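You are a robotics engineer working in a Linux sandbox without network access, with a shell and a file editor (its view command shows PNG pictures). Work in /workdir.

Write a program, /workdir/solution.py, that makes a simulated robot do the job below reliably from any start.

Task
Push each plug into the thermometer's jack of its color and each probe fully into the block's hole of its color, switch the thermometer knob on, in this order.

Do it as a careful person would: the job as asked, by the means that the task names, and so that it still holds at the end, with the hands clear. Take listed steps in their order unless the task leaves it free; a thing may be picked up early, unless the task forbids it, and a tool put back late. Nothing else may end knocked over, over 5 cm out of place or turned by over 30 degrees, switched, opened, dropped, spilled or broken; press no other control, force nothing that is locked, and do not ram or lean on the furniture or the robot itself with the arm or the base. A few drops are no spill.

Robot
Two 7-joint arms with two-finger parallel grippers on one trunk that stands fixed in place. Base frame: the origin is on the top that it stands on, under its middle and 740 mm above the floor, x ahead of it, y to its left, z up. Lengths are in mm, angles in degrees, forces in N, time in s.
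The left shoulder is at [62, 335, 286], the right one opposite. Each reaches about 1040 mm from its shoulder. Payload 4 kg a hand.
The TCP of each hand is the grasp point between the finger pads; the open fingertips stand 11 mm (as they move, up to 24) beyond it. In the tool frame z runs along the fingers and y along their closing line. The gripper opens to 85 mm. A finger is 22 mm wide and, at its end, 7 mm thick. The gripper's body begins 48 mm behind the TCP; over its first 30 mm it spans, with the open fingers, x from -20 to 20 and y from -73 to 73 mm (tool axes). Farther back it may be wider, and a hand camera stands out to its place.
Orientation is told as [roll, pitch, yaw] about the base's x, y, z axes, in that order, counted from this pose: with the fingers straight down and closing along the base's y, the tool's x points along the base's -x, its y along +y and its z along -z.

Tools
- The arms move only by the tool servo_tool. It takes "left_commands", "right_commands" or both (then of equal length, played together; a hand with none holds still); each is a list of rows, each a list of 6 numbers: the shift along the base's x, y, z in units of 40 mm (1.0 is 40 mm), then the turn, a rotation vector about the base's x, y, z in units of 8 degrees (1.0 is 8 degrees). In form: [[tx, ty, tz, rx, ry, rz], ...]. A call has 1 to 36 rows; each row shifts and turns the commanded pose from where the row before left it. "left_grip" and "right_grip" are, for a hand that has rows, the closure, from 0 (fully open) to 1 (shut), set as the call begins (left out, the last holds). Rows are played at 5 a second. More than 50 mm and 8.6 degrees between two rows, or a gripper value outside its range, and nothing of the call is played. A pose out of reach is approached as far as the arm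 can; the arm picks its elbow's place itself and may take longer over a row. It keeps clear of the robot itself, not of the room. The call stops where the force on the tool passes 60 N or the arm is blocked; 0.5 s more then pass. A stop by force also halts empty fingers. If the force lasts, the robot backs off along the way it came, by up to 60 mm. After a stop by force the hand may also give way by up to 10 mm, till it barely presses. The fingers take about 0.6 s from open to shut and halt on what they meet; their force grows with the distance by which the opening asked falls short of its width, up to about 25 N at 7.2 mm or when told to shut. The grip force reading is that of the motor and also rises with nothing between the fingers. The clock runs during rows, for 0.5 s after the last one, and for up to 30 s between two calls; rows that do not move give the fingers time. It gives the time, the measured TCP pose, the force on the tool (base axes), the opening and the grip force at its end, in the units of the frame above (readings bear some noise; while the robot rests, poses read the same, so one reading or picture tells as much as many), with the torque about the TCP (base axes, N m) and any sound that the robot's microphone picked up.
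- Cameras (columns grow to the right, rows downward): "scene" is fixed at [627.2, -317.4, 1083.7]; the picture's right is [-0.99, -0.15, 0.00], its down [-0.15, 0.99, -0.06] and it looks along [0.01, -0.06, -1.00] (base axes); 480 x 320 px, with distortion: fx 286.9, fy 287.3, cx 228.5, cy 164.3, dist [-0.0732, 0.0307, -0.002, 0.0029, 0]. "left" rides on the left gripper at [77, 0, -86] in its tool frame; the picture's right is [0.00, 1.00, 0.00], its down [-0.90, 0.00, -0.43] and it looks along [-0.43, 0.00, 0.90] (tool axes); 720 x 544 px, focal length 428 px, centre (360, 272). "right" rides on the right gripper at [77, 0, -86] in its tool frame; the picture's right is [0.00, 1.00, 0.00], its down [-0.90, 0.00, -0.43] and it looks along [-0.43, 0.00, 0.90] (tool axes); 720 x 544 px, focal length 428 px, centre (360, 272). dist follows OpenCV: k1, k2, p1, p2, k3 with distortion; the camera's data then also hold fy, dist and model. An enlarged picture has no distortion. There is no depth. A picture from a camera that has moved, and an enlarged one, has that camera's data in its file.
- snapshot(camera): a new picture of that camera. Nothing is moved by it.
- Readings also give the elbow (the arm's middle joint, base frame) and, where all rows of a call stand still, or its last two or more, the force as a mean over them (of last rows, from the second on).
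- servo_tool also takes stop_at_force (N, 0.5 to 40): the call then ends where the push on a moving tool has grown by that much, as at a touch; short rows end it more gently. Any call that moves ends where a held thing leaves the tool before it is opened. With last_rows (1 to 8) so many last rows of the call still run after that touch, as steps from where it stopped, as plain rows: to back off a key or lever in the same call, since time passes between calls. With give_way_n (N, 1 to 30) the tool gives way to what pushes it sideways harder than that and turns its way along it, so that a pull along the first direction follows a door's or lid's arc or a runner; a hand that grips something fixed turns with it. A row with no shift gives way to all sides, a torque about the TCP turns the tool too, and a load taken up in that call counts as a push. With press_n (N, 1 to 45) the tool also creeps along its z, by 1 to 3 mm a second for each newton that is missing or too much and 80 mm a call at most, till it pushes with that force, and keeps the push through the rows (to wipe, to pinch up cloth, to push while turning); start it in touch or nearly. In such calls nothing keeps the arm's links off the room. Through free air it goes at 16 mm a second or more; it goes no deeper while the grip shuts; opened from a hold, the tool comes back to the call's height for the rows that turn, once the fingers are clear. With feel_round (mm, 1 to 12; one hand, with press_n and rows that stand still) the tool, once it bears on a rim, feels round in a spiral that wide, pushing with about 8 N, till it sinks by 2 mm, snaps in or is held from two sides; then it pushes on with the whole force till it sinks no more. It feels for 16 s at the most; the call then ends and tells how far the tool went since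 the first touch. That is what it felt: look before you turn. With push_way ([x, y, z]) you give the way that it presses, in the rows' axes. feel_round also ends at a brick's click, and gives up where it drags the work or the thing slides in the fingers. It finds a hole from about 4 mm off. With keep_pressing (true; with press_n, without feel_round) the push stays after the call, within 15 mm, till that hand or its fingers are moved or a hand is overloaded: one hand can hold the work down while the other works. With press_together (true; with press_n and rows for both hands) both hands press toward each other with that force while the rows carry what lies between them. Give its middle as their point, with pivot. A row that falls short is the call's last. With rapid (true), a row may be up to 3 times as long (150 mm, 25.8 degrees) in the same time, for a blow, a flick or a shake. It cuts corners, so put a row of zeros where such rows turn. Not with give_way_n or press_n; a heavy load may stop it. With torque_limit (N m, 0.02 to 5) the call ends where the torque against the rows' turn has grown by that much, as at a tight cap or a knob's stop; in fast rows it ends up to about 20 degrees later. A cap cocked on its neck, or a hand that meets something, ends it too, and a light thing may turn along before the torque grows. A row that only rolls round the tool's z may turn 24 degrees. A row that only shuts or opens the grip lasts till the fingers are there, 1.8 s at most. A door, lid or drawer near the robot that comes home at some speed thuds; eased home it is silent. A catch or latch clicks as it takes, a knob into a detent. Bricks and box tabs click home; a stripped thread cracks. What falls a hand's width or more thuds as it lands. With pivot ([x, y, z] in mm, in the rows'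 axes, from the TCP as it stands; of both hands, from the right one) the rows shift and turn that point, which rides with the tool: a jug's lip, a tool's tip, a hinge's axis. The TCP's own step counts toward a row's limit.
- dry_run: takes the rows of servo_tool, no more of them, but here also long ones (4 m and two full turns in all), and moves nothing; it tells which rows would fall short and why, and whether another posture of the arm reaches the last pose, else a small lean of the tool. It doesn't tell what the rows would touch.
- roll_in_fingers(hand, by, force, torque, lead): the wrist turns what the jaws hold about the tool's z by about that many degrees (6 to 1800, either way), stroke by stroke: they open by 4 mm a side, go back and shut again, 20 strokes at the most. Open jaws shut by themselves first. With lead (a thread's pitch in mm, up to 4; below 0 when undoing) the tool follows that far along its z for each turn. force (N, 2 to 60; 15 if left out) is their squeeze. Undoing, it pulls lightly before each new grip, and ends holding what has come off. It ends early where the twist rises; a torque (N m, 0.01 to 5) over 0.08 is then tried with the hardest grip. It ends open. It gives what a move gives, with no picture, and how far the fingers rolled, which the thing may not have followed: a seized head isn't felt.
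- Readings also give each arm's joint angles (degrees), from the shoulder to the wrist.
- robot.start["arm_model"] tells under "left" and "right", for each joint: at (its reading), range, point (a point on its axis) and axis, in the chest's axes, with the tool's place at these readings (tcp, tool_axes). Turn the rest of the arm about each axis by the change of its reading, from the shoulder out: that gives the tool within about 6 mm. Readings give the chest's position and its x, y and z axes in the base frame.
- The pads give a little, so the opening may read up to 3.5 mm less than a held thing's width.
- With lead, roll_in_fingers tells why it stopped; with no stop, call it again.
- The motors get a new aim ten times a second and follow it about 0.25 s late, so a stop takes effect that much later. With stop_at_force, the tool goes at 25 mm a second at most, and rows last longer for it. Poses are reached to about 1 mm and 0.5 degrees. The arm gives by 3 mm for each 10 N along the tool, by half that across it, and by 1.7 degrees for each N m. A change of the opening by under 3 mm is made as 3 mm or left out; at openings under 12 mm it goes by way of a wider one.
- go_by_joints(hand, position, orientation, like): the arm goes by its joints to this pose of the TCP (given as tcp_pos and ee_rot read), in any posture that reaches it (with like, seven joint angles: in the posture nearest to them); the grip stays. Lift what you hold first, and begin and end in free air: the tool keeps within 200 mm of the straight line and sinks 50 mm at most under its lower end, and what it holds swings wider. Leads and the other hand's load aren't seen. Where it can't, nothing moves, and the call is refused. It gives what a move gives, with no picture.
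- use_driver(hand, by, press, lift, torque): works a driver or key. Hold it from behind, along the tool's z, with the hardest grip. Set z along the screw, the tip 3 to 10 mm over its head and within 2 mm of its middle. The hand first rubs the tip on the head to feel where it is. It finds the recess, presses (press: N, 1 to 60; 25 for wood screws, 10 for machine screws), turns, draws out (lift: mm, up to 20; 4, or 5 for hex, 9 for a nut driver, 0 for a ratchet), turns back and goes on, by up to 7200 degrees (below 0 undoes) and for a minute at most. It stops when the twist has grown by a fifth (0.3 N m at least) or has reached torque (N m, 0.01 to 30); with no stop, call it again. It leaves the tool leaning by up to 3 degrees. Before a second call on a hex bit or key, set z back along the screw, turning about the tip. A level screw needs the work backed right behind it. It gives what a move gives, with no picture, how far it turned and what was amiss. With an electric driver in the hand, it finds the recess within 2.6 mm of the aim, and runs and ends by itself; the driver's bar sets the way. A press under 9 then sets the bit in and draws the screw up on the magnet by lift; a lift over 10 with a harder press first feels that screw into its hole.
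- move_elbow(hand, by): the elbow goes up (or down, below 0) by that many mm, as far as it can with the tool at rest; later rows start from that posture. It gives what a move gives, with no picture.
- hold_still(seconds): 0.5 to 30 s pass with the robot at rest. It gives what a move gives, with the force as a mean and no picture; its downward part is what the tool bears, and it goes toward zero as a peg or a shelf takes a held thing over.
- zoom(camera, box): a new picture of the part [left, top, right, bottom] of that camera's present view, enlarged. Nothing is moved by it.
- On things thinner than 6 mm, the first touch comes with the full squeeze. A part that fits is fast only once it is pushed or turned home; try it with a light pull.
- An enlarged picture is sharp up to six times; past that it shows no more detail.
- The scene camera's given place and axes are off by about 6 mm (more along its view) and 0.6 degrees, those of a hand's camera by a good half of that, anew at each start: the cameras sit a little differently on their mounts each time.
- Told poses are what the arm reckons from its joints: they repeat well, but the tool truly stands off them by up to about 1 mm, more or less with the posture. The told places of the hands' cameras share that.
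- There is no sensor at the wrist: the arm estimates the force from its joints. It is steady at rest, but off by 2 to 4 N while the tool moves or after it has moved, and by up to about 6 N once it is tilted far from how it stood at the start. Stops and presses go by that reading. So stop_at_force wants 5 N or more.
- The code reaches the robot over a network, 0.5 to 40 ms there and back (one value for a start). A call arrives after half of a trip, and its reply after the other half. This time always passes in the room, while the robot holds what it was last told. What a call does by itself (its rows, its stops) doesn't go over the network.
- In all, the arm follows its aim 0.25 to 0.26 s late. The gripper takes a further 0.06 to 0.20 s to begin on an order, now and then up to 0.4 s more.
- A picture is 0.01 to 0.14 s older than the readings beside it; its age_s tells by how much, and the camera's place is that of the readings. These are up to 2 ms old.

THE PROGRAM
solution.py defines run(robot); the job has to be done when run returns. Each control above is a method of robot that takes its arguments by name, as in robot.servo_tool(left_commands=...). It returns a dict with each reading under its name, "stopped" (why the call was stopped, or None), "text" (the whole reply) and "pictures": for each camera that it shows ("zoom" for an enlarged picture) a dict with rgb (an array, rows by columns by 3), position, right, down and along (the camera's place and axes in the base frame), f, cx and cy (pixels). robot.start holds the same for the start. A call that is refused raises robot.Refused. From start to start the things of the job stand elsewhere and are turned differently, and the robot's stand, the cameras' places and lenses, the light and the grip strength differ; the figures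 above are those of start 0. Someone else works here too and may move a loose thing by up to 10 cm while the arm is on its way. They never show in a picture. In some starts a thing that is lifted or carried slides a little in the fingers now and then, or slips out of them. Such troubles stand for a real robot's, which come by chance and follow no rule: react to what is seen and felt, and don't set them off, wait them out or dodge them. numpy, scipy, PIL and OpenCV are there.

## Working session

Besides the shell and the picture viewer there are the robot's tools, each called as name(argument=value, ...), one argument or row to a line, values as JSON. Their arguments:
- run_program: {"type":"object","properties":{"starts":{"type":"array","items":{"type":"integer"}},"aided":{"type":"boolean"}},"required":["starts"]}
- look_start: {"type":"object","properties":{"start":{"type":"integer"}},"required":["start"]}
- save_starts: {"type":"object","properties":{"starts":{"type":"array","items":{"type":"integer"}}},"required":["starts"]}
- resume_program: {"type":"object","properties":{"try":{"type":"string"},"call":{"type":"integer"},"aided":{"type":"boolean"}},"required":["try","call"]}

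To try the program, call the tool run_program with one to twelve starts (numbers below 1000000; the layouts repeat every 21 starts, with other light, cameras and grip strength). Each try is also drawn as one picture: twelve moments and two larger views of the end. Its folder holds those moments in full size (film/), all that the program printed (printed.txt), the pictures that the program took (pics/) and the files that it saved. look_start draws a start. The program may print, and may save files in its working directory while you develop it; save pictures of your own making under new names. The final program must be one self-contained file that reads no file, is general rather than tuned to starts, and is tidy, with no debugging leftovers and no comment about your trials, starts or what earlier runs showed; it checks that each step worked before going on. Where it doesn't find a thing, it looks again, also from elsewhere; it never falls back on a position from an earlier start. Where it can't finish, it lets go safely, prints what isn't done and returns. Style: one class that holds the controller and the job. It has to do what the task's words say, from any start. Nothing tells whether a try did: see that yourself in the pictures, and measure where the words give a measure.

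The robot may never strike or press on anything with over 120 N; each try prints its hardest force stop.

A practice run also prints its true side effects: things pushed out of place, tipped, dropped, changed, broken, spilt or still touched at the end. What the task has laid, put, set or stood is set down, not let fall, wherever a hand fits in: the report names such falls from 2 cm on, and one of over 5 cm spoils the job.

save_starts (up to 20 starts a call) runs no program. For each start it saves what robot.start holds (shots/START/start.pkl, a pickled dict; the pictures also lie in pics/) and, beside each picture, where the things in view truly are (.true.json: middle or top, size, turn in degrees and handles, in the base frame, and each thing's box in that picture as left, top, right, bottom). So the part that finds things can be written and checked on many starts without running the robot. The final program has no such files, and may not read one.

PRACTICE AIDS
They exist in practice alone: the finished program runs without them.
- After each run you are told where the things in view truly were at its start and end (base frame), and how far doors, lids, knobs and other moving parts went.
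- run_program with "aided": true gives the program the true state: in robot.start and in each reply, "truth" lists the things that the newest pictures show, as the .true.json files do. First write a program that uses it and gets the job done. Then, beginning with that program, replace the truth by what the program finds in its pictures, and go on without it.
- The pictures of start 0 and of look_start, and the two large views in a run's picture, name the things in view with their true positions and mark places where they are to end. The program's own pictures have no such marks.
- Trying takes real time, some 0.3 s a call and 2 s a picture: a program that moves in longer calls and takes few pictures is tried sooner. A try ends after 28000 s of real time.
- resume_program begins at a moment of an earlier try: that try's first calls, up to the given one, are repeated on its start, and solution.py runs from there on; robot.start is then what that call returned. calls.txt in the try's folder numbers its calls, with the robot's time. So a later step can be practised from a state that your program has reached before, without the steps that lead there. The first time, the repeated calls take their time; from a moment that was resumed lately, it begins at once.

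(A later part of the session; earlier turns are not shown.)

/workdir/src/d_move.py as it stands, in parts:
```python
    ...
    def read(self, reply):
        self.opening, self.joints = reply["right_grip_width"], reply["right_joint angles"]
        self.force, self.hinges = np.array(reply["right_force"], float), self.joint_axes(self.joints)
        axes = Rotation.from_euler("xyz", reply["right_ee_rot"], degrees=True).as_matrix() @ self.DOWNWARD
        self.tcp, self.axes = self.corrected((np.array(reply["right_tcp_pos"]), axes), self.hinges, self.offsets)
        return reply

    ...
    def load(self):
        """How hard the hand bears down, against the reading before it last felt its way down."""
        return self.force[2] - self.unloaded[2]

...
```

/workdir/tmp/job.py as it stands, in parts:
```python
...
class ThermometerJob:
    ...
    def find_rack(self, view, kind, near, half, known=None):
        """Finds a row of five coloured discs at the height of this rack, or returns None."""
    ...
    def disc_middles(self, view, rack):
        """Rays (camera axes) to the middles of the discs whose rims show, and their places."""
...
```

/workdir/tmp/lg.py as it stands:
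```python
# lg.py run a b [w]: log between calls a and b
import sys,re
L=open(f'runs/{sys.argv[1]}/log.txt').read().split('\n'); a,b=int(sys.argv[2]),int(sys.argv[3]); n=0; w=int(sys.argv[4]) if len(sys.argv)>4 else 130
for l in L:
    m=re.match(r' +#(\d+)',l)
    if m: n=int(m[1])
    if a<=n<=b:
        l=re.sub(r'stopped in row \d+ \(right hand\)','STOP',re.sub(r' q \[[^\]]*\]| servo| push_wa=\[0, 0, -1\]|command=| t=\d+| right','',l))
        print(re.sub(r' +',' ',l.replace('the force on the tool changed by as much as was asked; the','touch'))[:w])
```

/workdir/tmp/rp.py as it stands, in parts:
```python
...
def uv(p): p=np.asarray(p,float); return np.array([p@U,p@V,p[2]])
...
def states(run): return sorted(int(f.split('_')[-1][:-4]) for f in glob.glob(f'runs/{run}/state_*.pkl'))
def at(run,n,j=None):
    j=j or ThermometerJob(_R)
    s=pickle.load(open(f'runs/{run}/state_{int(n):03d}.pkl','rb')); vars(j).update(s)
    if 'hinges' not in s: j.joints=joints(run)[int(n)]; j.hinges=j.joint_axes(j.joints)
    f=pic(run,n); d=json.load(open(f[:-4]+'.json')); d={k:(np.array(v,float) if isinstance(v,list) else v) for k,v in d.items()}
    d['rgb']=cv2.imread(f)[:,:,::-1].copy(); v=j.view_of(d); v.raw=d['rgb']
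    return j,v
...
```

```bash
cd /workdir; cat src/z_dev.py src/x_order.py src/x_one.py build.sh; cat tmp/ev2.py tmp/ov.py tmp/raw.py tmp/rp.py
```

```text
# ---------------- dev wrapper
import time, functools, traceback, pickle
np.set_printoptions(precision=1, suppress=True, linewidth=220)
_U=np.array([1,-1,0])/2**.5;_V=np.array([1,1,0])/2**.5
def _uv(p): p=np.asarray(p,float); return np.array([p@_U,p@_V,p[2]])
_f=open('log.txt','w')
def LOG(*a): print(*a,file=_f,flush=True)
def _fmt(x):
    if isinstance(x,Record):
        d=vars(x)
        if 'axis' in d: return '<%s %s c=%s hd=%.0f sl=%.0f%s>'%(x.colour,x.kind,_uv(x.centre),ThermometerJob.wrap(ThermometerJob.bearing(x.axis)+45),np.degrees(np.arcsin(np.clip(x.axis[2],-1,1))),' m=%.2f'%x.misfit if 'misfit' in d else '')
        if 'lean' in d: return '<grip %d %d %d r%d cost %.0f>'%(x.lean,x.twist,x.slide,x.roll,d.get('cost',-1))
        if 'rays' in d: return '<view %s>'%d.get('n')
        if 'order' in d: return '<rack %s %s %.1f>'%(x.kind,_uv(x.centre),x.yaw+45)
    if isinstance(x,(tuple,list)): return '('+','.join(map(_fmt,x))+')'
    if isinstance(x,np.ndarray) and x.shape==(3,): return str(_uv(x))
    if isinstance(x,float): return '%.2f'%x
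    return str(x)
class _Robot:
    def __init__(s,r): s.r=r; s.n=0; s.start=r.start; s.Refused=r.Refused; s.truth={}
    def __getattr__(s,name):
        def call(**k):
            s.n+=1
            try: out=getattr(s.r,name)(**k)
            except s.r.Refused as e: LOG('    #%d REFUSED'%s.n,name,str(e)[:160]); raise
            for t in out.get('truth') or []: s.truth[t['name']]=t
            if 'right_tcp_pos' in out:
                kk={a:(len(b) if 'commands' in a else round(b,2) if isinstance(b,float) else b) for a,b in k.items()}
                LOG('    #%d t=%.0f'%(s.n,out['t']),name[:5],*['%s=%s'%(a.replace('right_','')[:7],b) for a,b in kk.items()],_uv(out['right_tcp_pos']),'q',np.round(out['right_joint angles']).astype(int),'F',_uv(out.get('right_mean force',out['right_force'])),'w',out['right_grip_width'],(out['stopped'] or '')[:90],*[l for l in out['text'].split('\n') if 'heard' in l])
            else: LOG('    #%d'%s.n,name,k.get('camera'))
            return out
        return call
def _wrap(name):
    f=getattr(ThermometerJob,name)
    @functools.wraps(f)
    def g(self,*a,**k):
        if name in _ENTER: LOG('>',name,_fmt(a))
        try: r=f(self,*a,**k)
        except ThermometerJob.Setback as e:
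            if not hasattr(e,'logged'): LOG('!!',name,e); e.logged=1
            raise
        if name in('look','look_closely'):
            r.n=self.robot.n; self._last=r.tool; LOG('  held',_fmt(self.held and self.in_room(self.held,r.tool))) if name!='look' else 0
            pickle.dump(dict(tcp=self.tcp,axes=self.axes,opening=self.opening,mount=self.mount,offsets=self.offsets,joints=self.joints,hinges=self.hinges,held=self.held,racks=dict(self.racks),seated=set(self.seated),home=set(self.home),sources=dict(self.sources),slants=dict(self.slants),table=self.table,span=self.span,from_right=set(self.from_right),loose=dict(self.loose),truth=dict(self.robot.truth)),open('state_%03d.pkl'%r.n,'wb'))
        elif name in _EXIT:
            LOG('<',name,_fmt(r))
            p=r[0] if name=='inspect' else r
            if isinstance(p,Record) and hasattr(p,'axis'):
                t=self.robot.truth.get(p.colour+' '+p.kind)
                if t: LOG('  truth',_uv(t['centre']),'hd',t['yaw']+135,'tilt',t.get('tilt'),'err',_uv(p.centre-p.axis*(2 if p.kind=='plug' else 30)-t['centre']))
        if name=='touch_top':
            p=self.in_room(self.held,(self.tcp,self.axes)); h=self.held; tc=self._last[0]+self._last[1]@h.centre; ax=self._last[1]@h.axis
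            t=self.robot.truth.get(p.colour+' '+p.kind)
            if t: LOG('  touched err',_uv(tc-ax*(2 if p.kind=='plug' else 30)-t['centre']))
        if name=='survey': LOG('mount',self.mount,self.offsets.round(2).tolist(),_fmt(list(self.racks.values())),self.table.yaw)
        if name=='sweep': LOG('loose',_fmt(list(self.loose.values())))
        return r
    setattr(ThermometerJob,name,g)
_ENTER="survey examine park let_go push_on_end turn_part grip_standing take_out check_row clear_socket sweep brush draw_out inspect hover pick lay_down seat install switch_on tow go_home".split()
_EXIT='arch_side draw_out inspect examine push_on_end find_point choose_grip fit_held calibrate find_hole cord_near standing_out find_knob enter hover lead_order'.split()
for _n in set(_ENTER+_EXIT+['look','look_closely','touch_top']):
    if hasattr(ThermometerJob,_n): _wrap(_n)
def run(robot):
    t=time.time()
    try: ThermometerJob(_Robot(robot)).run()
    except Exception as e: print('ENDED',repr(e)[:80]); LOG(traceback.format_exc())
    print('real %.0f s'%(time.time()-t))

_run0=ThermometerJob.run
def _run(self):
    _run0(self); self.look_at(self.table_point(0,230),330,10)
ThermometerJob.run=_run

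def _one(self):
    import pickle
    vars(self).update({k:v for k,v in pickle.loads(STATE).items() if k in('mount','offsets','racks','seated','table','span','from_right','home','sources','slants')})
    if HELD:
        self.held=self.in_tool(self.seated_part(*HELD),(self.tcp,self.axes)); self.held_width=2*self.PARTS[HELD[1]].radius; self.seated.discard(HELD); self.snapped=True
        self.upward=self.unit(UP*0+[-0.54,0,-0.84]); hole=self.socket(self.racks[HELD[1]],HELD[0])
    exec(CODE,{**globals(),**locals()})
ThermometerJob.run=_one
#!/bin/bash
cd /workdir/src
cat a_head.py a2_init.py b_geom.py c_see.py d_move.py e_job.py > ../tmp/job.py
if [ "$1" = final ]; then cp ../tmp/job.py ../solution.py; else cat ../tmp/job.py z_dev.py $1 > ../solution.py; fi
python3 -m py_compile ../solution.py && wc -l ../solution.py
# ev2.py run...: terse per-step events
import sys,re
for run in sys.argv[1:]:
  L=open(f'runs/{run}/log.txt').read().split('\n'); n=0; o=[run]
  for l in L:
    m=re.match(r' +#(\d+)',l)
    if m: n=int(m[1])
    l=re.sub(r' +',' ',l)
    if 'heard' in l: o.append(l.split('heard: ')[1])
    if m:=re.match(r'> (install|park) \(\((\w+),(\w+)',l): o.append('\n%d %s %s%s'%(n,m[2],m[3],' park' if m[1]=='park' else ''))
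    if m:=re.match(r'> let_go \(<\w+ \w+ c=\[ ?(\d+)\S* +(\d+).*hd=(\S+)',l): o.append('%d lay(%s,%s,%s)'%(n,*m.groups()))
    if m:=re.match(r'> (examine|brush|draw_out|seat|tow|switch|grip_again|check_row)',l): o.append('%d %s'%(n,m[1]))
    if m:=re.match(r'< standing_out (\S+)',l): o.append('out=%s'%m[1].replace('.00','').replace('.50','.5'))
    if m:=re.match(r'< push_on_end (\S+)',l): o.append('felt=%s'%m[1][:-1])
    if m:=re.match(r'< find_point (.*)',l): o.append('pt=%s'%(','.join(m[1].strip('[]').split()[:2])))
    if l.startswith('< enter False') or l.startswith('!!'): o.append('%d %s'%(n,l))
    if m:=re.match(r'> (turn_part) \(\((\w+),\w+\),?(.*)\)',l): o.append('%d %s(%s,%s)'%(n,m[1][:4],m[2],m[3]))
    if m:=re.match(r'< arch_side (.*)',l): o.append('arch'+m[1])
    if 'limit at 60' in l: o.append('%d FORCE'%n)
    if 'feel_ro' in l: o.append('feel')
  print(' '.join(o))
# ov.py scale cols pattern run...: rectified first picture after each log line matching pattern ('END' = last picture)
from rp import *
box=[a for a in sys.argv if a.startswith('box=')]; sys.argv=[a for a in sys.argv if a not in box]
u0,u1,w0,w1,z=map(int,box[0][4:].split(',')) if box else (-330,300,-200,170,0)
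scale,cols,pat=float(sys.argv[1]),int(sys.argv[2]),sys.argv[3]; ims=[]
for run in sys.argv[4:]:
  L=open(f'runs/{run}/log.txt').read().split('\n')
  k=max(i for i,l in enumerate(L) if 'snapshot' in l); L.insert(k,'END')
  for i,l in enumerate(L):
    if re.match(pat,l):
        n=next(int(re.match(r' +#(\d+)',k)[1]) for k in L[i:] if 'snapshot' in k)
        j,v=at(run,n); c=j.racks['plug'].centre+z*UP
        u,w=np.meshgrid(np.arange(u0,u1,1/scale),np.arange(w1,w0,-1/scale))
        g=c+u[...,None]*U+w[...,None]*V
        im=cv2.convertScaleAbs(j.sample(v,v.raw,g)[:,:,::-1].copy(),alpha=1.35); cv2.putText(im,f'{run[9:]}:{n} '+re.sub(r'\W+',' ',l),(3,12),0,0.45,(0,255,255),1); ims.append(im)
out(ims,cols)
# raw.py scale cols run:n,n ...
import sys,cv2,numpy as np
from pv import pic
s,c=float(sys.argv[1]),int(sys.argv[2]); ims=[]
for a in sys.argv[3:]:
    r,ns=a.split(':')
    for n in ns.split(','):
        im=cv2.imread(pic(r,int(n))); im=(255*(im/255.)**0.75).astype(np.uint8); im=cv2.resize(im,(int(720*s),int(544*s)),interpolation=cv2.INTER_AREA); cv2.putText(im,f'{r[9:]}:{n}',(3,14),0,0.5,(0,255,255),1); ims.append(im)
while len(ims)%c: ims.append(ims[0]*0)
cv2.imwrite('tmp/a.png',np.vstack([np.hstack(ims[i:i+c]) for i in range(0,len(ims),c)]))
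import sys,pickle,json,glob,re; sys.path.insert(0,'/workdir/tmp')
from job import *
from pv import pic
np.set_printoptions(precision=1,suppress=True,linewidth=200)
U=np.array([1,-1,0])/2**.5;V=np.array([1,1,0])/2**.5
def uv(p): p=np.asarray(p,float); return np.array([p@U,p@V,p[2]])
def xy(u,v,z): return U*u+V*v+UP*z
class _R: Refused=KeyError; start=pickle.load(open('/workdir/shots/0/start.pkl','rb'))
import functools
@functools.lru_cache(None)
def joints(run):
    Q={};q=None
    for l in open(f'runs/{run}/log.txt'):
        m=re.search(r' q \[([^]]*)\]',l)
        if m: q=np.array(m[1].split(),float)
        m=re.match(r' +#(\d+) (snap|zoom)',l)
        if m: Q[int(m[1])]=q
    return Q
def states(run): return sorted(int(f.split('_')[-1][:-4]) for f in glob.glob(f'runs/{run}/state_*.pkl'))
def at(run,n,j=None):
    j=j or ThermometerJob(_R)
    s=pickle.load(open(f'runs/{run}/state_{int(n):03d}.pkl','rb')); vars(j).update(s)
    if 'hinges' not in s: j.joints=joints(run)[int(n)]; j.hinges=j.joint_axes(j.joints)
    f=pic(run,n); d=json.load(open(f[:-4]+'.json')); d={k:(np.array(v,float) if isinstance(v,list) else v) for k,v in d.items()}
    d['rgb']=cv2.imread(f)[:,:,::-1].copy(); v=j.view_of(d); v.raw=d['rgb']
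    return j,v
def fmt(x): return '<%s %s %s hd=%.0f sl=%.1f m=%.2f>'%(x.colour,x.kind,uv(x.centre),ThermometerJob.wrap(ThermometerJob.bearing(x.axis)+45),np.degrees(np.arcsin(np.clip(x.axis[2],-1,1))),getattr(x,'misfit',0))
def tru(j,colour,kind):
    t=j.truth.get(colour+' '+kind); return t and 'truth %s hd=%.0f tilt=%s'%(uv(t['centre']),t['yaw']+135,t.get('tilt'))
def mid(p): return uv(p.centre-p.axis*(2 if p.kind=='plug' else 30))
BGR=dict(red=(0,0,255),yellow=(0,255,255),green=(0,255,0),blue=(255,120,0),purple=(255,0,200))
def show(j,v,parts=(),box=None,scale=1,mask=False):
    im=(255*(v.raw[:,:,::-1]/255.)**0.8).astype(np.uint8)
    if mask: im=np.clip(sum(v.masks[k][...,None]*np.array(BGR[k]) for k in BGR)+(1-v.open[...,None])*60,0,255).astype(np.uint8)
    x0,y0,x1,y1=box or (0,0,720,544)
    im=cv2.resize(im[y0:y1,x0:x1],None,fx=scale,fy=scale,interpolation=cv2.INTER_CUBIC)
    rays=(v.rays[y0:y1,x0:x1]@v.axes.T).reshape(-1,3)
    for p in parts:
        for pin in(False,True):
            d=cv2.resize(j.outside(v.origin,rays,p,pin).reshape(y1-y0,x1-x0),im.shape[1::-1])
            cv2.drawContours(im,cv2.findContours((d<0).astype(np.uint8),cv2.RETR_LIST,cv2.CHAIN_APPROX_NONE)[0],-1,(255,255,0) if pin else (255,255,255),1)
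    return im
def out(ims,cols=None):
    cols=cols or len(ims); ims=list(ims)
    while len(ims)%cols: ims.append(ims[0]*0)
    cv2.imwrite('tmp/a.png',np.vstack([np.hstack(ims[i:i+cols]) for i in range(0,len(ims),cols)]))
def picks(run):
    L=open(f'runs/{run}/log.txt').read().split('\n')
    for i,l in enumerate(L):
        m=re.match(r'> pick \(<(\w+) (\w+).*<view (\d+)>,<grip (\S+) (\S+) (\S+)',l)
        if m:
            n=[re.match(r' +#(\d+) snap',k) for k in L[i+1:i+8]]; n=[k for k in n if k]
            if n: yield m[1],m[2],int(m[3]),int(n[0][1]),tuple(map(int,m.groups()[3:]))
```

```bash
cd /workdir; export PYTHONPATH=$PYTHONPATH:tmp; ls runs | tail -13; python3 tmp/lg.py 037_start75 484 500 170
```

```text
036_start62
037_start63
037_start64
037_start66
037_start67
037_start68
037_start69
037_start70
037_start71
037_start72
037_start75
037_start79
037_start82
 #484 snapshot
loose (<red probe c=[461.7 84.7 7. ] hd=39 sl=0 m=0.07>,<yellow probe c=[589.9 36.4 7. ] hd=-33 sl=0 m=0.11>,<blue probe c=[956. 64.2 7. ] hd=156 sl=-0 m=0.06>,<purple pr
> inspect ((purple,probe))
 #485 10 [503.5 82.3 144.2] F [ 0.3 -1. 2. ] w 85.1 
 #486 snapshot
< inspect (<purple probe c=[502.4 153.8 7. ] hd=17 sl=-0 m=0.06>,<view 486>)
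 truth [474.5 145. 6. ] hd 249.0 tilt 86 err [-0.7 0.1 1. ]
< choose_grip <grip 33 0 7 r0 cost 0>
> hover (<purple probe c=[502.4 153.8 7. ] hd=17 sl=-0 m=0.06>,<view 486>,<grip 33 0 7 r0 cost 0>)
 #487 3 grip=0.47 [503.7 82.5 144.5] F [ 0.2 -0.9 1.9] w 45.2 
 #488 22 [514.3 158.5 81.9] F [-0.2 -0.4 1.3] w 45.2 
 #489 snapshot
< hover <purple probe c=[502.2 153.9 7. ] hd=16 sl=0 m=0.16>
 truth [474.5 145. 6. ] hd 249.0 tilt 86 err [-1.1 0.8 0.9]
> pick (<purple probe c=[502.2 153.9 7. ] hd=16 sl=0 m=0.16>,<grip 33 0 7 r0 cost -1>)
 #490 3 grip=0.71 [514.2 158.7 81.9] F [-0.3 -0.5 1.3] w 25.1 
 #491 3 [514.8 157.8 42.3] F [-1.8 -0.1 1.9] w 25.1 
 #492 7 stop_at=6 [514.9 158. 25.8] F [-1.1 -1.6 2.5] w 25.1 STOP: touch 
 #493 1 [514.9 158.1 26.8] F [-0.8 -1.8 1. ] w 25.1 
 #494 4 grip=1.0 [514.9 158.1 26.8] F [-0.8 -1.8 1.1] w 13.7 
 #495 4 [514.6 158.1 71. ] F [ 0.5 -0.1 -0.1] w 13.7 
> seat ()
 #496 23 [597.2 140.5 237.3] F [0.1 0.1 1. ] w 13.7 
 #497 snapshot
< arch_side 1
 #498 7 [574.4 219.6 238.4] F [ 0.2 -0.6 -0.3] w 13.7 
 #499 snapshot
 #500 7 [598.6 279.9 207.9] F [1.8 0.9 2.7] w 13.7 
```

```bash
cd /workdir; export PYTHONPATH=$PYTHONPATH:tmp; python3 tmp/ev2.py 037_start69 037_start75 | cut -c1-900
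```

```text
037_start69 
19 purple plug 34 lay(552,79,75) 48 seat snap out=1 felt=1.0 
80 green plug 101 seat snap out=1 felt=0.3 
132 yellow plug 151 lay(772,59,15) 164 seat snap out=2.5 felt=0.6 
191 red plug 196 turn(purple,-80) 207 turn(purple,-80) 231 lay(773,59,0) 249 seat snap out=-1 felt=0.5 
278 red probe park 297 lay(437,106,-0) 
300 yellow probe park 316 !! pick the fingers did not close on it alone 
316 yellow probe park 332 !! pick the fingers did not close on it alone 
332 blue plug 354 lay(753,59,0) 371 seat snap out=1 felt=0.5 
400 blue probe park 420 lay(805,50,159) 423 check_row out=0.5 out=2.5 out=2 out=-0.5 out=0 
427 green probe 443 seat arch-1 pt=-0.4,-0.2 snap out=0 felt=0.7 
477 purple probe 498 lay(846,50,159) 514 seat arch-1 pt=-0.4,-0. snap out=0 felt=0.7 
550 blue probe 553 turn(purple,80) 579 seat arch1 pt=-0.,-0.2 snap out=-1 felt=Non out=0 felt=Non out=0 630 draw_out out=23 650 draw_out pop out=42.5 671 draw_out 679 seat arch1 693 brush pt=None pt=None pt=None 721 < enter False 721 draw_out arch1 738 brush pt=None pt=None pt=None 766 < enter False 766 draw_out arch1 779 brush pt=None pt=None pt=None 804 < enter False 804 draw_out arch1 817 brush pt=None pt=None pt=None 845 < enter False 845 draw_out 846 !! seat it does not go into its socket 848 lay(804,50,159) 
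851 blue probe 869 seat arch1 881 brush pt=0.2,-0.2 snap out=-1 felt=0.6 
915 yellow probe 934 !! pick it slipped from the fingers 
934 yellow probe 952 !! pick it slipped from the fingers 
952 red probe 968 seat arch-1 pt=-0.1,-0.2 snap out=1 out=-1 felt=0.4 
1009 yellow probe 1027 !! pick the fingers did not close on it alone 
1027 yellow probe 1043 !! pick it slipped from the fingers 
1043 yellow probe 1062 lay(479,104,-0) 1077 seat arch1 pt=-0.4,-1.6 snap out=0.5 out=-1 felt=0.5 1126 check_row out=-1.5 out=-0.5 out=-2 out=-1 out=2 1129 check_row out=-1 out=2.5 out=0.5 out=-1 out=0 1132 switch
037_start75 
27 purple plug 40 seat feel snap out=-1 felt=0.5 
73 green plug 91 seat snap out=-0.5 felt=0.1 
121 yellow plug 141 lay(554,69,45) 154 seat snap out=-2 out=-1 felt=-0.0 
190 red plug 194 turn(purple,-80) 205 turn(purple,-80) 227 lay(594,69,-15) 245 seat feel snap out=-1 out=-1.5 felt=-0.3 
283 red probe park 302 lay(468,74,28) 
305 yellow probe park 323 lay(598,28,8) 
326 blue plug 345 lay(538,69,-15) 363 seat feel snap out=-1.5 felt=0.3 
396 blue probe park 414 lay(954,63,159) 417 check_row out=0.5 out=-1.5 out=-1 out=0 out=0.5 
420 green probe 436 seat arch-1 pt=0.3,-1.1 snap out=0 out=1 felt=-0.1 
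477 purple probe 495 seat arch1 513 !! touch_top its tip does not meet the socket 515 lay(970,126,178) 
518 purple probe 534 seat arch1 552 !! touch_top its tip does not meet the socket 554 lay(989,142,158) 
557 blue probe 573 seat arch-1 pt=-0.2,-0.5 snap out=-0.5 felt=0.3 
604 yellow probe 608 turn(green,80) 619 turn(green,80) 640 seat arch-1 pt=0.8,-0.2 out=0.5 out=2.5 out=3 felt=3.0 out=2 out=2.5 snap felt=2.9 out=3 out=1.5 725 draw_out out=16.5 out=15 752 draw_out out=33.5 out=34 779 draw_out pop 791 seat arch1 805 brush pt=-0.6,-1.5 out=1 out=None out=9 snap felt=2.3 out=1 out=1 felt=0.2 
882 red probe 885 turn(green,80) 896 turn(green,80) 918 seat arch-1 pt=0.3,0.6 out=-0.5 out=1.5 out=3 snap felt=3.1 out=2.5 out=1 felt=3.1 out=1.5 out=2 1005 draw_out out=22.5 out=20 1031 draw_out pop out=43 out=42.5 1057 draw_out 1064 seat arch-1 1076 brush pt=-0.4,0.5 snap out=-0.5 out=1.5 felt=0.6 
1117 purple probe 1124 turn(red,80) 1152 seat arch1 1170 !! touch_top its tip does not meet the socket 1172 lay(956,47,156) 
1175 purple probe 1195 seat arch1 1213 !! touch_top its tip does not meet the socket 1215 lay(974,39,156) 
1218 purple probe 1239 seat arch1 pt=None pt=None pt=None 1277 < enter False 1277 draw_out arch1 1299 !! touch_top its tip does not meet the socket 1301 lay(975,39,156) 
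1304 purple probe 1334 examine 1349 !! install it lies otherwise than it seemed
```

```bash
cd /workdir; export PYTHONPATH=$PYTHONPATH:tmp; python3 tmp/lg.py 037_start75 500 515 170; python3 tmp/raw.py 0.66 3 037_start75:499,501,505,509 037_start69:685,700
```

```text
 #500 7 [598.6 279.9 207.9] F [1.8 0.9 2.7] w 13.7 
 #501 snapshot
< find_hole None
< fit_held <purple probe c=[601.4 293.5 195.7] hd=65 sl=78 m=149.49>
 truth [604.6 300.5 165. ] hd -19.0 tilt 4 err [ -5.8 -12.7 1.3]
 #502 6 [604.6 284.8 202.7] F [-0.8 -0.1 1.6] w 13.7 
 #503 snapshot
< find_hole None
< fit_held <purple probe c=[604.1 296.8 193.4] hd=76 sl=79 m=106.16>
 truth [608.8 313.2 165. ] hd -9.0 tilt 16 err [ -6. -21.8 -1. ]
 #504 5 [608.8 287.8 201. ] F [-1.2 -1.5 1.4] w 13.7 
 #505 snapshot
< find_hole None
< fit_held <purple probe c=[606.5 299. 193.7] hd=89 sl=84 m=116.33>
 truth [608.8 323.1 170. ] hd 2.0 tilt 26 err [ -2.4 -27.1 -6.2]
 #506 6 [613.8 294.8 200. ] F [-0.5 0.8 1.5] w 13.7 
 #507 snapshot
< find_hole None
< fit_held <purple probe c=[604.4 309.3 201.7] hd=-65 sl=62 m=55.58>
 truth [599.6 330.9 172. ] hd 22.0 tilt 32 err [-1.2 -8.9 3.3]
 #508 10 [603.7 283.5 201.1] F [1.5 0.2 1.2] w 13.7 
 #509 snapshot
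< find_hole None
< fit_held <purple probe c=[605.2 298.1 194. ] hd=77 sl=86 m=17.47>
 truth [610.2 303.3 159. ] hd -14.0 tilt 6 err [-5.5 -7.2 5.1]
 #510 4 [603.3 285.5 199.6] F [ 0.9 -0.1 0.4] w 13.7 
 #511 snapshot
< find_hole None
< fit_held <purple probe c=[604.9 299.2 191.1] hd=78 sl=85 m=31.05>
 truth [610.9 308.3 158. ] hd -14.0 tilt 9 err [ -6.6 -11.9 3.2]
< cord_near None
 #512 2 [591.3 293. 188.2] F [ 0.8 -0.8 2.1] w 13.7 
 #513 22 stop_at=6 [591.5 293.1 161.9] F [ 0.3 -0.3 2.2] w 13.7 
!! touch_top its tip does not meet the socket
> lay_down ()
 #514 17 [753. 89. 300.5] F [-0.7 1.5 1.2] w 13.7 
 #515 26 [963.2 126.1 51.5] F [ 1.8 -0.3 0.7] w 13.7 
> let_go (<purple probe c=[970.3 126.3 7. ] hd=178 sl=0>)
```

View /workdir/tmp/a.png

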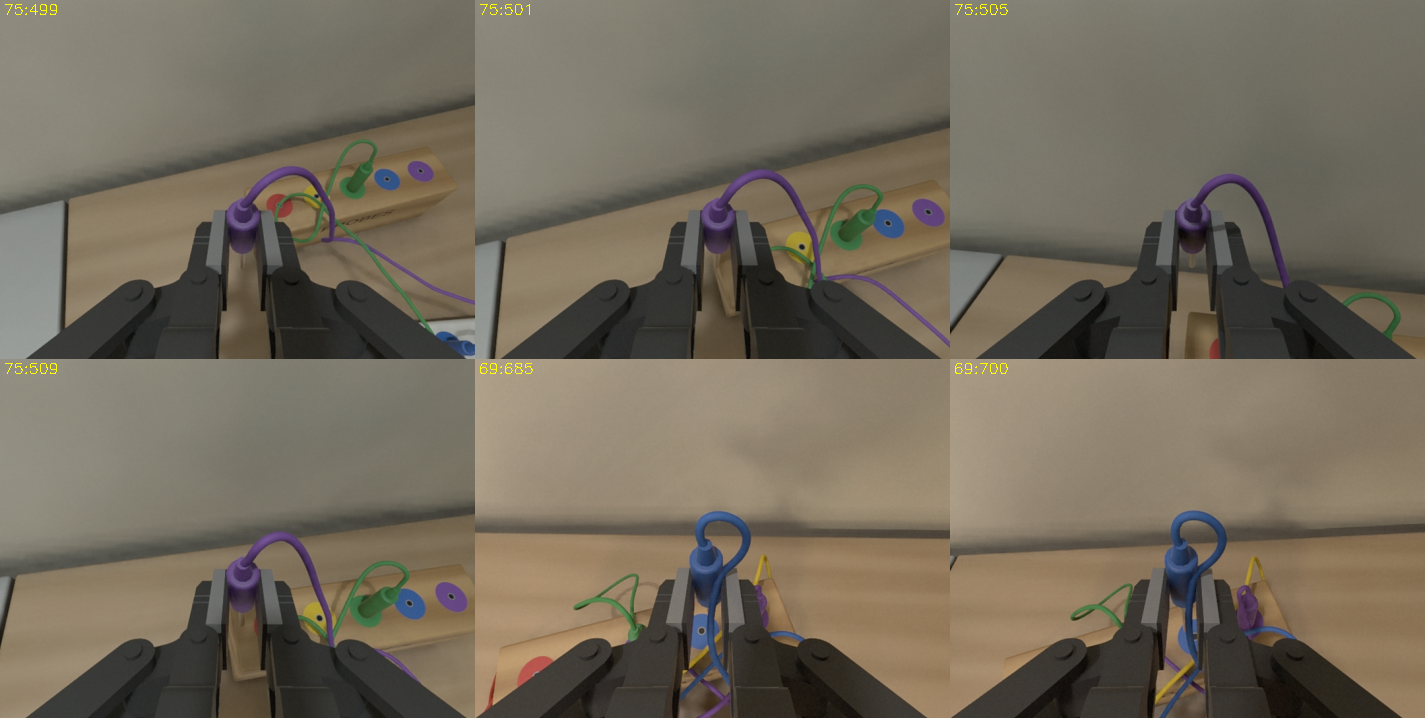

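```bash
cd /workdir; export PYTHONPATH=$PYTHONPATH:tmp; cat > tmp/t90.py <<'E'
from rp import *
run=sys.argv[1]; a,b=int(sys.argv[2]),int(sys.argv[3])
for n in states(run):
    if a<=n<=b:
        s=pickle.load(open(f'runs/{run}/state_{n:03d}.pkl','rb'))
        print(n,*['%s %s %.1f'%(k,uv(r.centre),r.yaw+45) for k,r in s['racks'].items()])
E
python3 tmp/t90.py 037_start75 410 580 | awk '{k=$2$3$4$5$6$7$8$9$10$11$12$13; if(k!=p)print; p=k}'
```

```text
420 plug [718.2 148.   34. ] -11.3 probe [683.6 305.6  80. ] -1.0
424 plug [717.5 147.4  34. ] -11.5 probe [683.6 305.6  80. ] -1.0
427 plug [717.9 147.4  34. ] -11.5 probe [683.6 304.9  80. ] -1.0
440 plug [717.9 147.4  34. ] -11.5 probe [683.1 305.2  80. ] -1.0
442 plug [717.9 147.4  34. ] -11.5 probe [682.9 305.6  80. ] -0.8
469 plug [717.8 147.4  34. ] -11.6 probe [683.4 305.1  80. ] -1.0
484 plug [717.8 147.6  34. ] -11.5 probe [683.6 305.   80. ] -1.0
486 plug [718.1 147.5  34. ] -11.5 probe [683.8 305.1  80. ] -1.0
499 plug [718.1 147.5  34. ] -11.5 probe [683.  304.8  80. ] -1.0
501 plug [718.1 147.5  34. ] -11.5 probe [682.9 304.8  80. ] -1.0
524 plug [717.7 147.3  34. ] -11.4 probe [683.5 304.7  80. ] -1.0
526 plug [717.5 147.4  34. ] -11.6 probe [683.2 304.8  80. ] -1.0
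538 plug [717.5 147.4  34. ] -11.6 probe [683.  304.7  80. ] -1.0
540 plug [717.5 147.4  34. ] -11.6 probe [683.2 304.9  80. ] -1.0
563 plug [717.7 147.3  34. ] -11.5 probe [683.2 304.9  80. ] -0.9
565 plug [717.9 147.4  34. ] -11.7 probe [683.6 305.   80. ] -1.0
577 plug [717.9 147.4  34. ] -11.7 probe [683.2 305.1  80. ] -1.0
579 plug [717.9 147.4  34. ] -11.7 probe [683.2 305.4  80. ] -0.9
```

```bash
cd /workdir; export PYTHONPATH=$PYTHONPATH:tmp; cat > tmp/t91.py <<'E'
from rp import *
for run in sorted(glob.glob('runs/03[0-9]_*')):
    run=run[5:]
    S=states(run)
    if not S: continue
    s=pickle.load(open(f'runs/{run}/state_{S[-1]:03d}.pkl','rb'))
    o=[''.join(c[0] for c in r.order) for r in s['racks'].values()]
    if o!=['rygbp','rygbp']: print(run,o)
E
python3 tmp/t91.py; head -30 runs/037_start75/log.txt | cut -c1-200
```

```text
037_start75 ['rygbp', 'prygb']
    #1 t=2 go_by hand=left positio=[150, 20, 420] orienta=[0, 0, -30] like=[70, 0, 0, 100, 0, 80, 120] [609.7   0.7 278.5] q [  30   18   60   99  -16   72 -147] F [0. 0. 0.] w 85.1 
> survey ()
    #2 t=6 servo command=27 [576.4  46.4 328.2] q [  36   52  120   99  -57  118 -176] F [-0.3 -0.3  0.9] w 85.1 
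    #3 t=6 servo command=1 [576.5  46.  328.3] q [  36   52  120   99  -57  118 -176] F [-0.3 -0.3  1. ] w 85.1 
    #4 t=7 move_ hand=right by=300 [576.5  46.  328.3] q [  36   52  120   99  -57  118 -176] F [-0.3 -0.3  0.9] w 85.1 
    #5 t=23 go_by hand=right positio=[440.4, -374.8, 328.2] orienta=[12.099999999999998, 9.100000000000007, -70.49999999999999] like=[-74.15150435768604, 14.201825970217884, -69.55525913381504, 97.532
    #6 t=27 servo command=17 [531.1 113.9 400.4] q [-86 -22 -60 100 -33  70  35] F [ 0.4 -0.7  0.2] w 85.1 
    #7 snapshot right
> go_home ()
    #8 t=30 servo command=9 [689.9 184.6 326.1] q [-132  -23 -106  106  -58   37   52] F [ 0.1 -0.2  1.4] w 85.1 
    #9 t=30 servo command=1 [690.1 184.9 325.9] q [-132  -23 -106  106  -58   37   52] F [-0.1 -1.5  1.2] w 85.1 
    #10 t=32 move_ hand=right by=300 [690.6 185.  326.9] q [-156  -13 -142  106  -31   25   31] F [-0.7 -0.3  0.8] w 85.1 
    #11 t=40 go_by hand=right positio=[619.3351457165193, -357.47993339948073, 325.7] orienta=[0.0, 42.00000000000001, 177.20777874118755] like=[-2.79222125881246, 10.071019761930502, 1.32803340434490
    #12 t=43 servo command=10 [700.5 154.1 232.7] q [-46  33 -38  92 -10  46  66] F [-0.5  0.   2.3] w 85.1 
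    #13 snapshot right
    #14 t=45 servo command=10 [756.  199.9 245.4] q [-28  56 -39  41   8  92  94] F [-1.1 -0.5  1.2] w 85.1 
    #15 snapshot right
    #16 t=50 servo command=18 [595.9 194.7 196.2] q [ 58  24  53 126 -24   2  -5] F [ 1.8 -0.   1.7] w 85.1 
    #17 snapshot right
    #18 t=54 servo command=12 [700.  125.9 123.5] q [-41  46  -4 111  99 -54 -28] F [-0.8  0.9  2.3] w 85.1 
    #19 snapshot right
< calibrate ([-2.3 -0.9  1.7 -0.4 -0.2 -0.1],[-0.  -0.1  0.   0.   0.   0.   0. ],0.07)
    #20 t=55 servo command=1 [700.  126.  123.6] q [-41  46  -4 111  99 -54 -28] F [-1.   1.   2.5] w 85.1 
mount [-2.3 -0.9  1.7 -0.4 -0.2 -0.1] [-0.0, -0.06, 0.02, 0.01, 0.02, 0.04, 0.0] (<rack plug [705.9 203.9  34. ] -7.8>,<rack probe [683.7 305.3  80. ] -1.0>) -44.84824504404505
> sweep (((red,plug),(yellow,plug),(green,plug),(blue,plug),(purple,plug)))
> go_home ()
    #21 t=59 servo command=10 [688.2 188.7 325.5] q [  30   11   39  109  154  -22 -156] F [ 0.9 -0.7  1. ] w 85.1 
    #22 t=60 servo command=1 [688.2 188.7 325.5] q [  30   11   39  109  154  -22 -156] F [ 0.9 -0.7  1.4] w 85.1 
    #23 t=68 go_by hand=right positio=[619.4934845862286, -354.0126165206496, 325.7] orienta=[0.0, 42.00000000000001, 177.56290370316628] like=[-2.4370962968337295, 10.071019761930502, -1.004710445448
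    #24 t=71 servo command=10 [616.9  89.1 346.4] q [-40  11 -24  92 -18  68  68] F [1.7 0.6 1.8] w 85.1 
```

```bash
cd /workdir; export PYTHONPATH=$PYTHONPATH:tmp; python3 tmp/raw.py 0.9 2 037_start75:7,13; cat > tmp/t92.py <<'E'
from rp import *
for run in sorted(glob.glob('runs/03[5-9]_*')):
    run=run[5:]
    S=states(run)
    if len(S)<8: continue
    o=[]
    for n in S[:5]:
        j,v=at(run,n); 
        if n==S[0]: 
            s=pickle.load(open(f'runs/{run}/state_{S[5]:03d}.pkl','rb')); R=s['racks']
        r=[]
        for k in R:
            f=j.find_rack(v,k,R[k].centre,20,R[k])
            r.append(len(j.disc_middles(v,f)[1]) if f else -1)
        o.append(r)
    print(run,o)
E
python3 tmp/t92.py
```

```text
035_start6 [[-1, -1], [1, 3], [-1, -1], [-1, -1], [1, 4]]
036_start44 [[5, 5], [4, 5], [2, 5], [5, 5], [5, 5]]
036_start47 [[5, 4], [3, 5], [2, 5], [5, 5], [5, 5]]
036_start50 [[5, 4], [4, 5], [2, 5], [5, 5], [5, 5]]
036_start52 [[5, 4], [3, 5], [2, 5], [5, 5], [5, 5]]
036_start53 [[5, 5], [3, 5], [2, 5], [5, 5], [5, 5]]
036_start55 [[5, 5], [4, 5], [3, 5], [5, 5], [5, 5]]
036_start56 [[5, 4], [4, 5], [2, 5], [5, 5], [5, 5]]
036_start57 [[5, 5], [4, 5], [3, 5], [5, 5], [5, 5]]
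036_start59 [[5, 4], [5, 5], [3, 5], [5, 5], [5, 5]]
036_start60 [[5, 5], [3, 5], [2, 5], [5, 5], [5, 5]]
036_start61 [[5, 4], [4, 5], [2, 5], [5, 5], [5, 5]]
036_start62 [[5, 5], [4, 5], [2, 5], [5, 5], [5, 5]]
037_start63 [[5, 4], [5, 5], [4, 5], [2, 5], [5, 5]]
037_start64 [[5, 5], [4, 5], [2, 5], [5, 5], [5, 5]]
037_start66 [[5, 4], [3, 5], [2, 5], [5, 5], [5, 5]]
037_start67 [[5, 4], [3, 5], [2, 5], [5, 5], [5, 5]]
037_start68 [[5, 4], [3, 5], [2, 5], [5, 5], [5, 5]]
037_start69 [[5, 5], [4, 5], [2, 5], [5, 5], [5, 5]]
037_start70 [[5, 5], [5, 5], [2, 5], [5, 5], [5, 5]]
037_start71 [[5, 5], [3, 5], [2, 5], [5, 5], [5, 5]]
037_start72 [[5, 4], [4, 5], [3, 5], [5, 5], [5, 5]]
037_start75 [[5, 4], [3, 4], [2, 4], [5, 4], [5, 4]]
037_start79 [[5, 5], [4, 5], [2, 5], [5, 5], [5, 5]]
037_start82 [[5, 4], [5, 5], [3, 5], [5, 5], [5, 5]]
```

View /workdir/tmp/a.png

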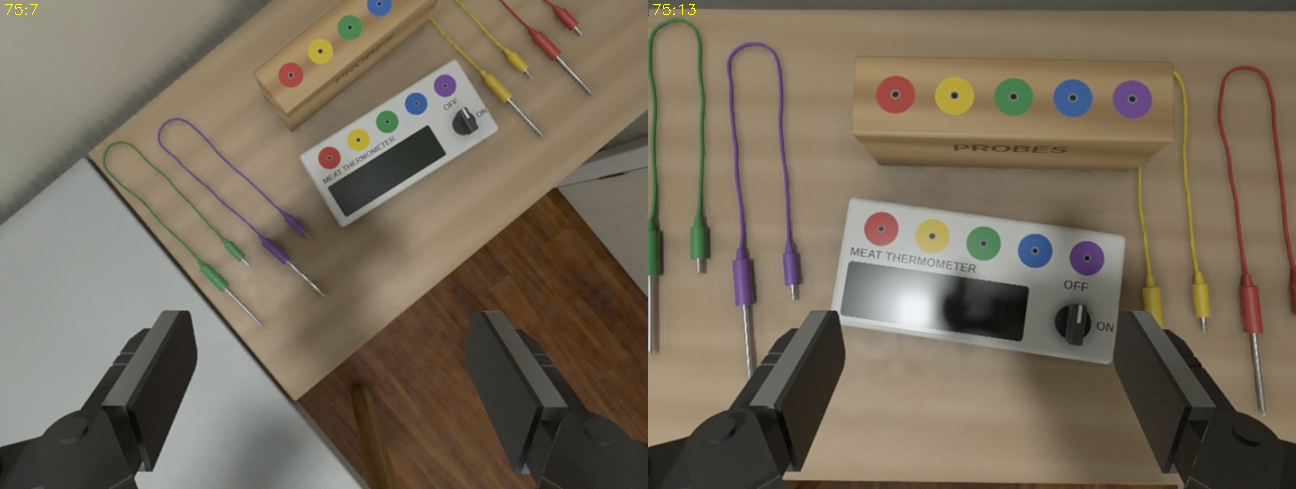

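```bash
cd /workdir; export PYTHONPATH=$PYTHONPATH:tmp; python3 tmp/lg.py 037_start75 604 632 150 | grep -v truth; python3 tmp/t90.py 037_start75 600 660 | awk '{k=$2$3$4$5$6$7$8$9$10$11$12$13; if(k!=p)print; p=k}'; ls runs/037_start75/state_6[0-3]* | tr '\n' ' '
```

```text
 #604 3 grip=0.68 [777.5 242.7 155.9] F [ 1.3 -0.5 -3.8] w 27.0 
< push_on_end 0.33
> install ((yellow,probe))
> clear_socket ((yellow,probe))
 #605 3 grip=0.0 [777. 243.1 156.2] F [ 1.9 -0.1 -2.6] w 85.1 
> go_home ()
 #606 15 [720.3 150.6 327. ] F [1.2 1.1 0.2] w 85.1 
 #607 11 [683.1 254.2 215.6] F [1.9 1.1 1.7] w 85.1 
 #608 snapshot
< cord_near green
> turn_part ((green,probe),80)
 #609 3 grip=0.65 [683.1 254.1 215.7] F [1.9 1.1 1.7] w 29.6 
 #610 13 [714.6 254.3 182.3] F [-0.5 1.1 1.4] w 29.6 
 #611 3 [714.4 255.2 144.9] F [ 0.6 -0.4 0.5] w 29.6 
 #612 8 stop_at=6 [714.5 255.6 122.4] F [-0.1 1.6 2.1] w 29.6 
 #613 4 grip=1.0 [714.5 255.3 122.3] F [0.3 1.1 1.9] w 13.3 
 #614 16 [716.1 253.6 124.5] F [ 2.8 -1.5 3.1] w 13.3 
 #615 3 grip=0.65 [714.3 253.6 123.2] F [-2.6 -1.7 -0.1] w 30.0 
 #616 4 [714.9 254.4 192.9] F [-0.4 0.4 -0.3] w 30.4 
 #617 3 grip=0.0 [714.7 254.8 192.6] F [0.2 0.7 0.9] w 85.1 
 #618 7 [676.3 221. 216.4] F [0.3 1.3 1.3] w 85.1 
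 #619 snapshot
< cord_near green
> turn_part ((green,probe),80)
 #620 3 grip=0.65 [676.4 221. 216.2] F [0.2 1.2 1.3] w 30.0 
 #621 9 [722. 245.5 182.4] F [0. 0.1 0.7] w 30.0 
 #622 3 [722.2 246.2 144.5] F [0.1 0.4 0.5] w 30.0 
 #623 8 stop_at=6 [722.7 246.1 122. ] F [0.6 0.6 1.6] w 30.0 
 #624 4 grip=1.0 [722.6 246.3 122.1] F [0.4 0.8 1.6] w 13.7 
 #625 16 [723.1 245.2 123.5] F [2.9 0.2 1.2] w 13.7 
 #626 3 grip=0.65 [722. 245.2 123. ] F [1. 0.9 0.2] w 30.0 
 #627 4 [722. 245.7 193.1] F [-0.8 1. 0.2] w 30.0 
 #628 3 grip=0.0 [722.2 245.7 193. ] F [-0.8 0.9 0.6] w 84.7 
> sweep (((yellow,probe)))
 #629 11 [628.3 89.4 345.2] F [ 0. 1.3 -0.5] w 84.7 
 #630 snapshot
loose (<red probe c=[461. 84.4 7. ] hd=39 sl=0 m=0.06>,<yellow probe c=[590.4 36.1 7. ] hd=-37 sl=0 m=0.14>,<purple probe c=[967.8 147.4 7. ] hd=146 s
> inspect ((yellow,probe))
 #631 10 [590.7 -34.9 144.7] F [-0.1 0.7 1.8] w 84.7 
 #632 snapshot
< inspect (<yellow probe c=[589.4 37.5 7. ] hd=-33 sl=-0 m=0.09>,<view 632>)
< choose_grip <grip 33 0 12 r0 cost 34>
> hover (<yellow probe c=[589.4 37.5 7. ] hd=-33 sl=-0 m=0.09>,<view 632>,<grip 33 0 12 r0 cost 34>)
608 plug [717.9 147.4  34. ] -11.7 probe [683.  305.2  80. ] -0.9
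619 plug [717.9 147.6  34. ] -11.5 probe [676.4 272.3  80. ] -25.0
630 plug [718.1 147.2  34. ] -11.3 probe [680.6 241.   80. ] 6.1
632 plug [716.3 140.9  34. ] -7.0 probe [685.4 227.6  80. ] 18.6
646 plug [716.3 140.9  34. ] -7.0 probe [685.5 227.5  80. ] 18.6
runs/037_start75/state_608.pkl runs/037_start75/state_619.pkl runs/037_start75/state_630.pkl runs/037_start75/state_632.pkl runs/037_start75/state_635.pkl 
```

```bash
cd /workdir; export PYTHONPATH=$PYTHONPATH:tmp; cat > tmp/t93.py <<'E'
from rp import *
for run in sorted(glob.glob('runs/03[3-9]_*')):
    run=run[5:]
    L=open(f'runs/{run}/log.txt').read().split('\n'); S=states(run); n=0
    for l in L:
        m=re.match(r' +#(\d+)',l)
        if m: n=int(m[1])
        m=re.match(r'> turn_part \(\((\w+),(\w+)\),(.*)\)',l)
        if m and m[2]=='probe':
            k=[s for s in S if s>n][:3]
            if len(k)<3: continue
            R=[pickle.load(open(f'runs/{run}/state_{s:03d}.pkl','rb'))['racks'][m[2]] for s in k]
            print(run,n,m[1],m[3],'d',uv(R[1].centre-R[0].centre)[:2],'%.1f'%(R[1].yaw-R[0].yaw), '%.1f'%(R[2].yaw-R[0].yaw))
E
python3 tmp/t93.py
```

```text
034_start6 3 red -100,45 d [0. 0.] 0.0 0.0
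034_start6 56 red 100,0 d [0. 0.] 0.0 0.0
034_start6 65 red 100,45 d [0. 0.] 0.0 0.0
034_start6 85 purple -100,45 d [0. 0.] 0.0 5.0
036_start44 628 purple 80 d [-0.5  0.2] 0.1 -0.0
036_start52 679 purple 80 d [-0.  -0.1] 0.2 0.1
036_start53 605 purple 80 d [0.1 1.1] 0.8 0.8
036_start55 534 yellow 80 d [ 0.3 -1.1] 0.7 0.6
036_start55 604 purple 80 d [-0.1  0.1] -0.0 0.1
036_start55 615 green -80 d [0.5 0.9] 0.1 -0.0
036_start57 562 yellow 80 d [0.2 0. ] 0.1 0.1
036_start59 471 purple 80 d [ 0.1 -0.1] 0.0 -0.0
036_start60 555 yellow 80 d [-0. -1.] 0.8 0.7
036_start60 621 purple 80 d [0.4 0.1] -0.3 -0.4
036_start61 533 purple 80 d [ 0.3 -0.1] -0.0 0.0
036_start61 657 green -80 d [0.3 0. ] -0.0 0.0
036_start61 668 green -80 d [ 0.3 -0.5] 0.0 0.0
036_start61 728 green -80 d [0.2 0.4] 0.0 0.1
036_start61 739 green -80 d [ 0.3 -0.4] 0.1 0.1
036_start61 820 green -80 d [-0.4  0.2] -0.0 -0.0
036_start61 831 green -80 d [ 1.3 -0.8] -0.0 0.1
036_start62 767 purple 80 d [-0.2 -0.1] -0.0 0.1
036_start62 778 purple 80 d [-0.1 -0.2] 0.1 0.1
036_start62 857 blue 80 d [-5.7 -5.1] 20.1 19.9
036_start62 869 purple 80 d [ 0.3 -0.2] -0.2 -0.3
036_start62 912 purple 80 d [ 0.1 -0.3] -0.5 -0.3
036_start62 923 purple 80 d [-0.1 -0.5] 0.2 0.1
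036_start62 958 purple 80 d [-0.5  0.4] 0.6 2.0
036_start62 969 purple 80 d [0.3 1.5] 1.4 1.4
036_start62 1013 purple 80 d [2.3 0.7] 0.4 0.1
036_start62 1024 purple 80 d [-1.9  0.2] -0.3 -0.3
037_start63 663 green 80 d [0.4 0. ] -0.0 -0.1
037_start64 492 purple 80 d [ 0.2 -0.1] 0.1 0.0
037_start64 504 green -80 d [-0.1  0.6] -0.1 -0.1
037_start64 564 blue 80 d [-0.   0.1] 0.0 0.0
037_start64 640 yellow 80 d [-0.1 -0.1] 0.0 -0.0
037_start67 746 purple 80 d [ 0.  -0.8] -0.6 -0.5
037_start69 553 purple 80 d [ 0.5 -0.9] -0.6 -0.5
037_start70 501 green -80 d [-0.2 -0.1] 0.1 0.0
037_start71 723 green 80 d [ 0.2 -0.1] -0.0 0.1
037_start72 908 green 80 d [-0.2  0. ] 0.0 0.0
037_start72 982 yellow 80 d [0.1 0.1] 0.1 0.1
037_start75 608 green 80 d [  4.2 -31.3] 31.1 43.6
037_start75 619 green 80 d [  4.8 -13.4] 12.5 12.5
037_start75 885 green 80 d [ 2.9 -5.4] 6.7 18.1
037_start75 896 green 80 d [ 5.1 -8.6] 11.4 11.4
037_start75 1124 red 80 d [0. 0.] 0.0 0.0
037_start82 710 purple 80 d [0.4 0.3] 0.3 0.1
037_start82 1080 yellow 80 d [0.  0.3] -0.1 -0.2
```

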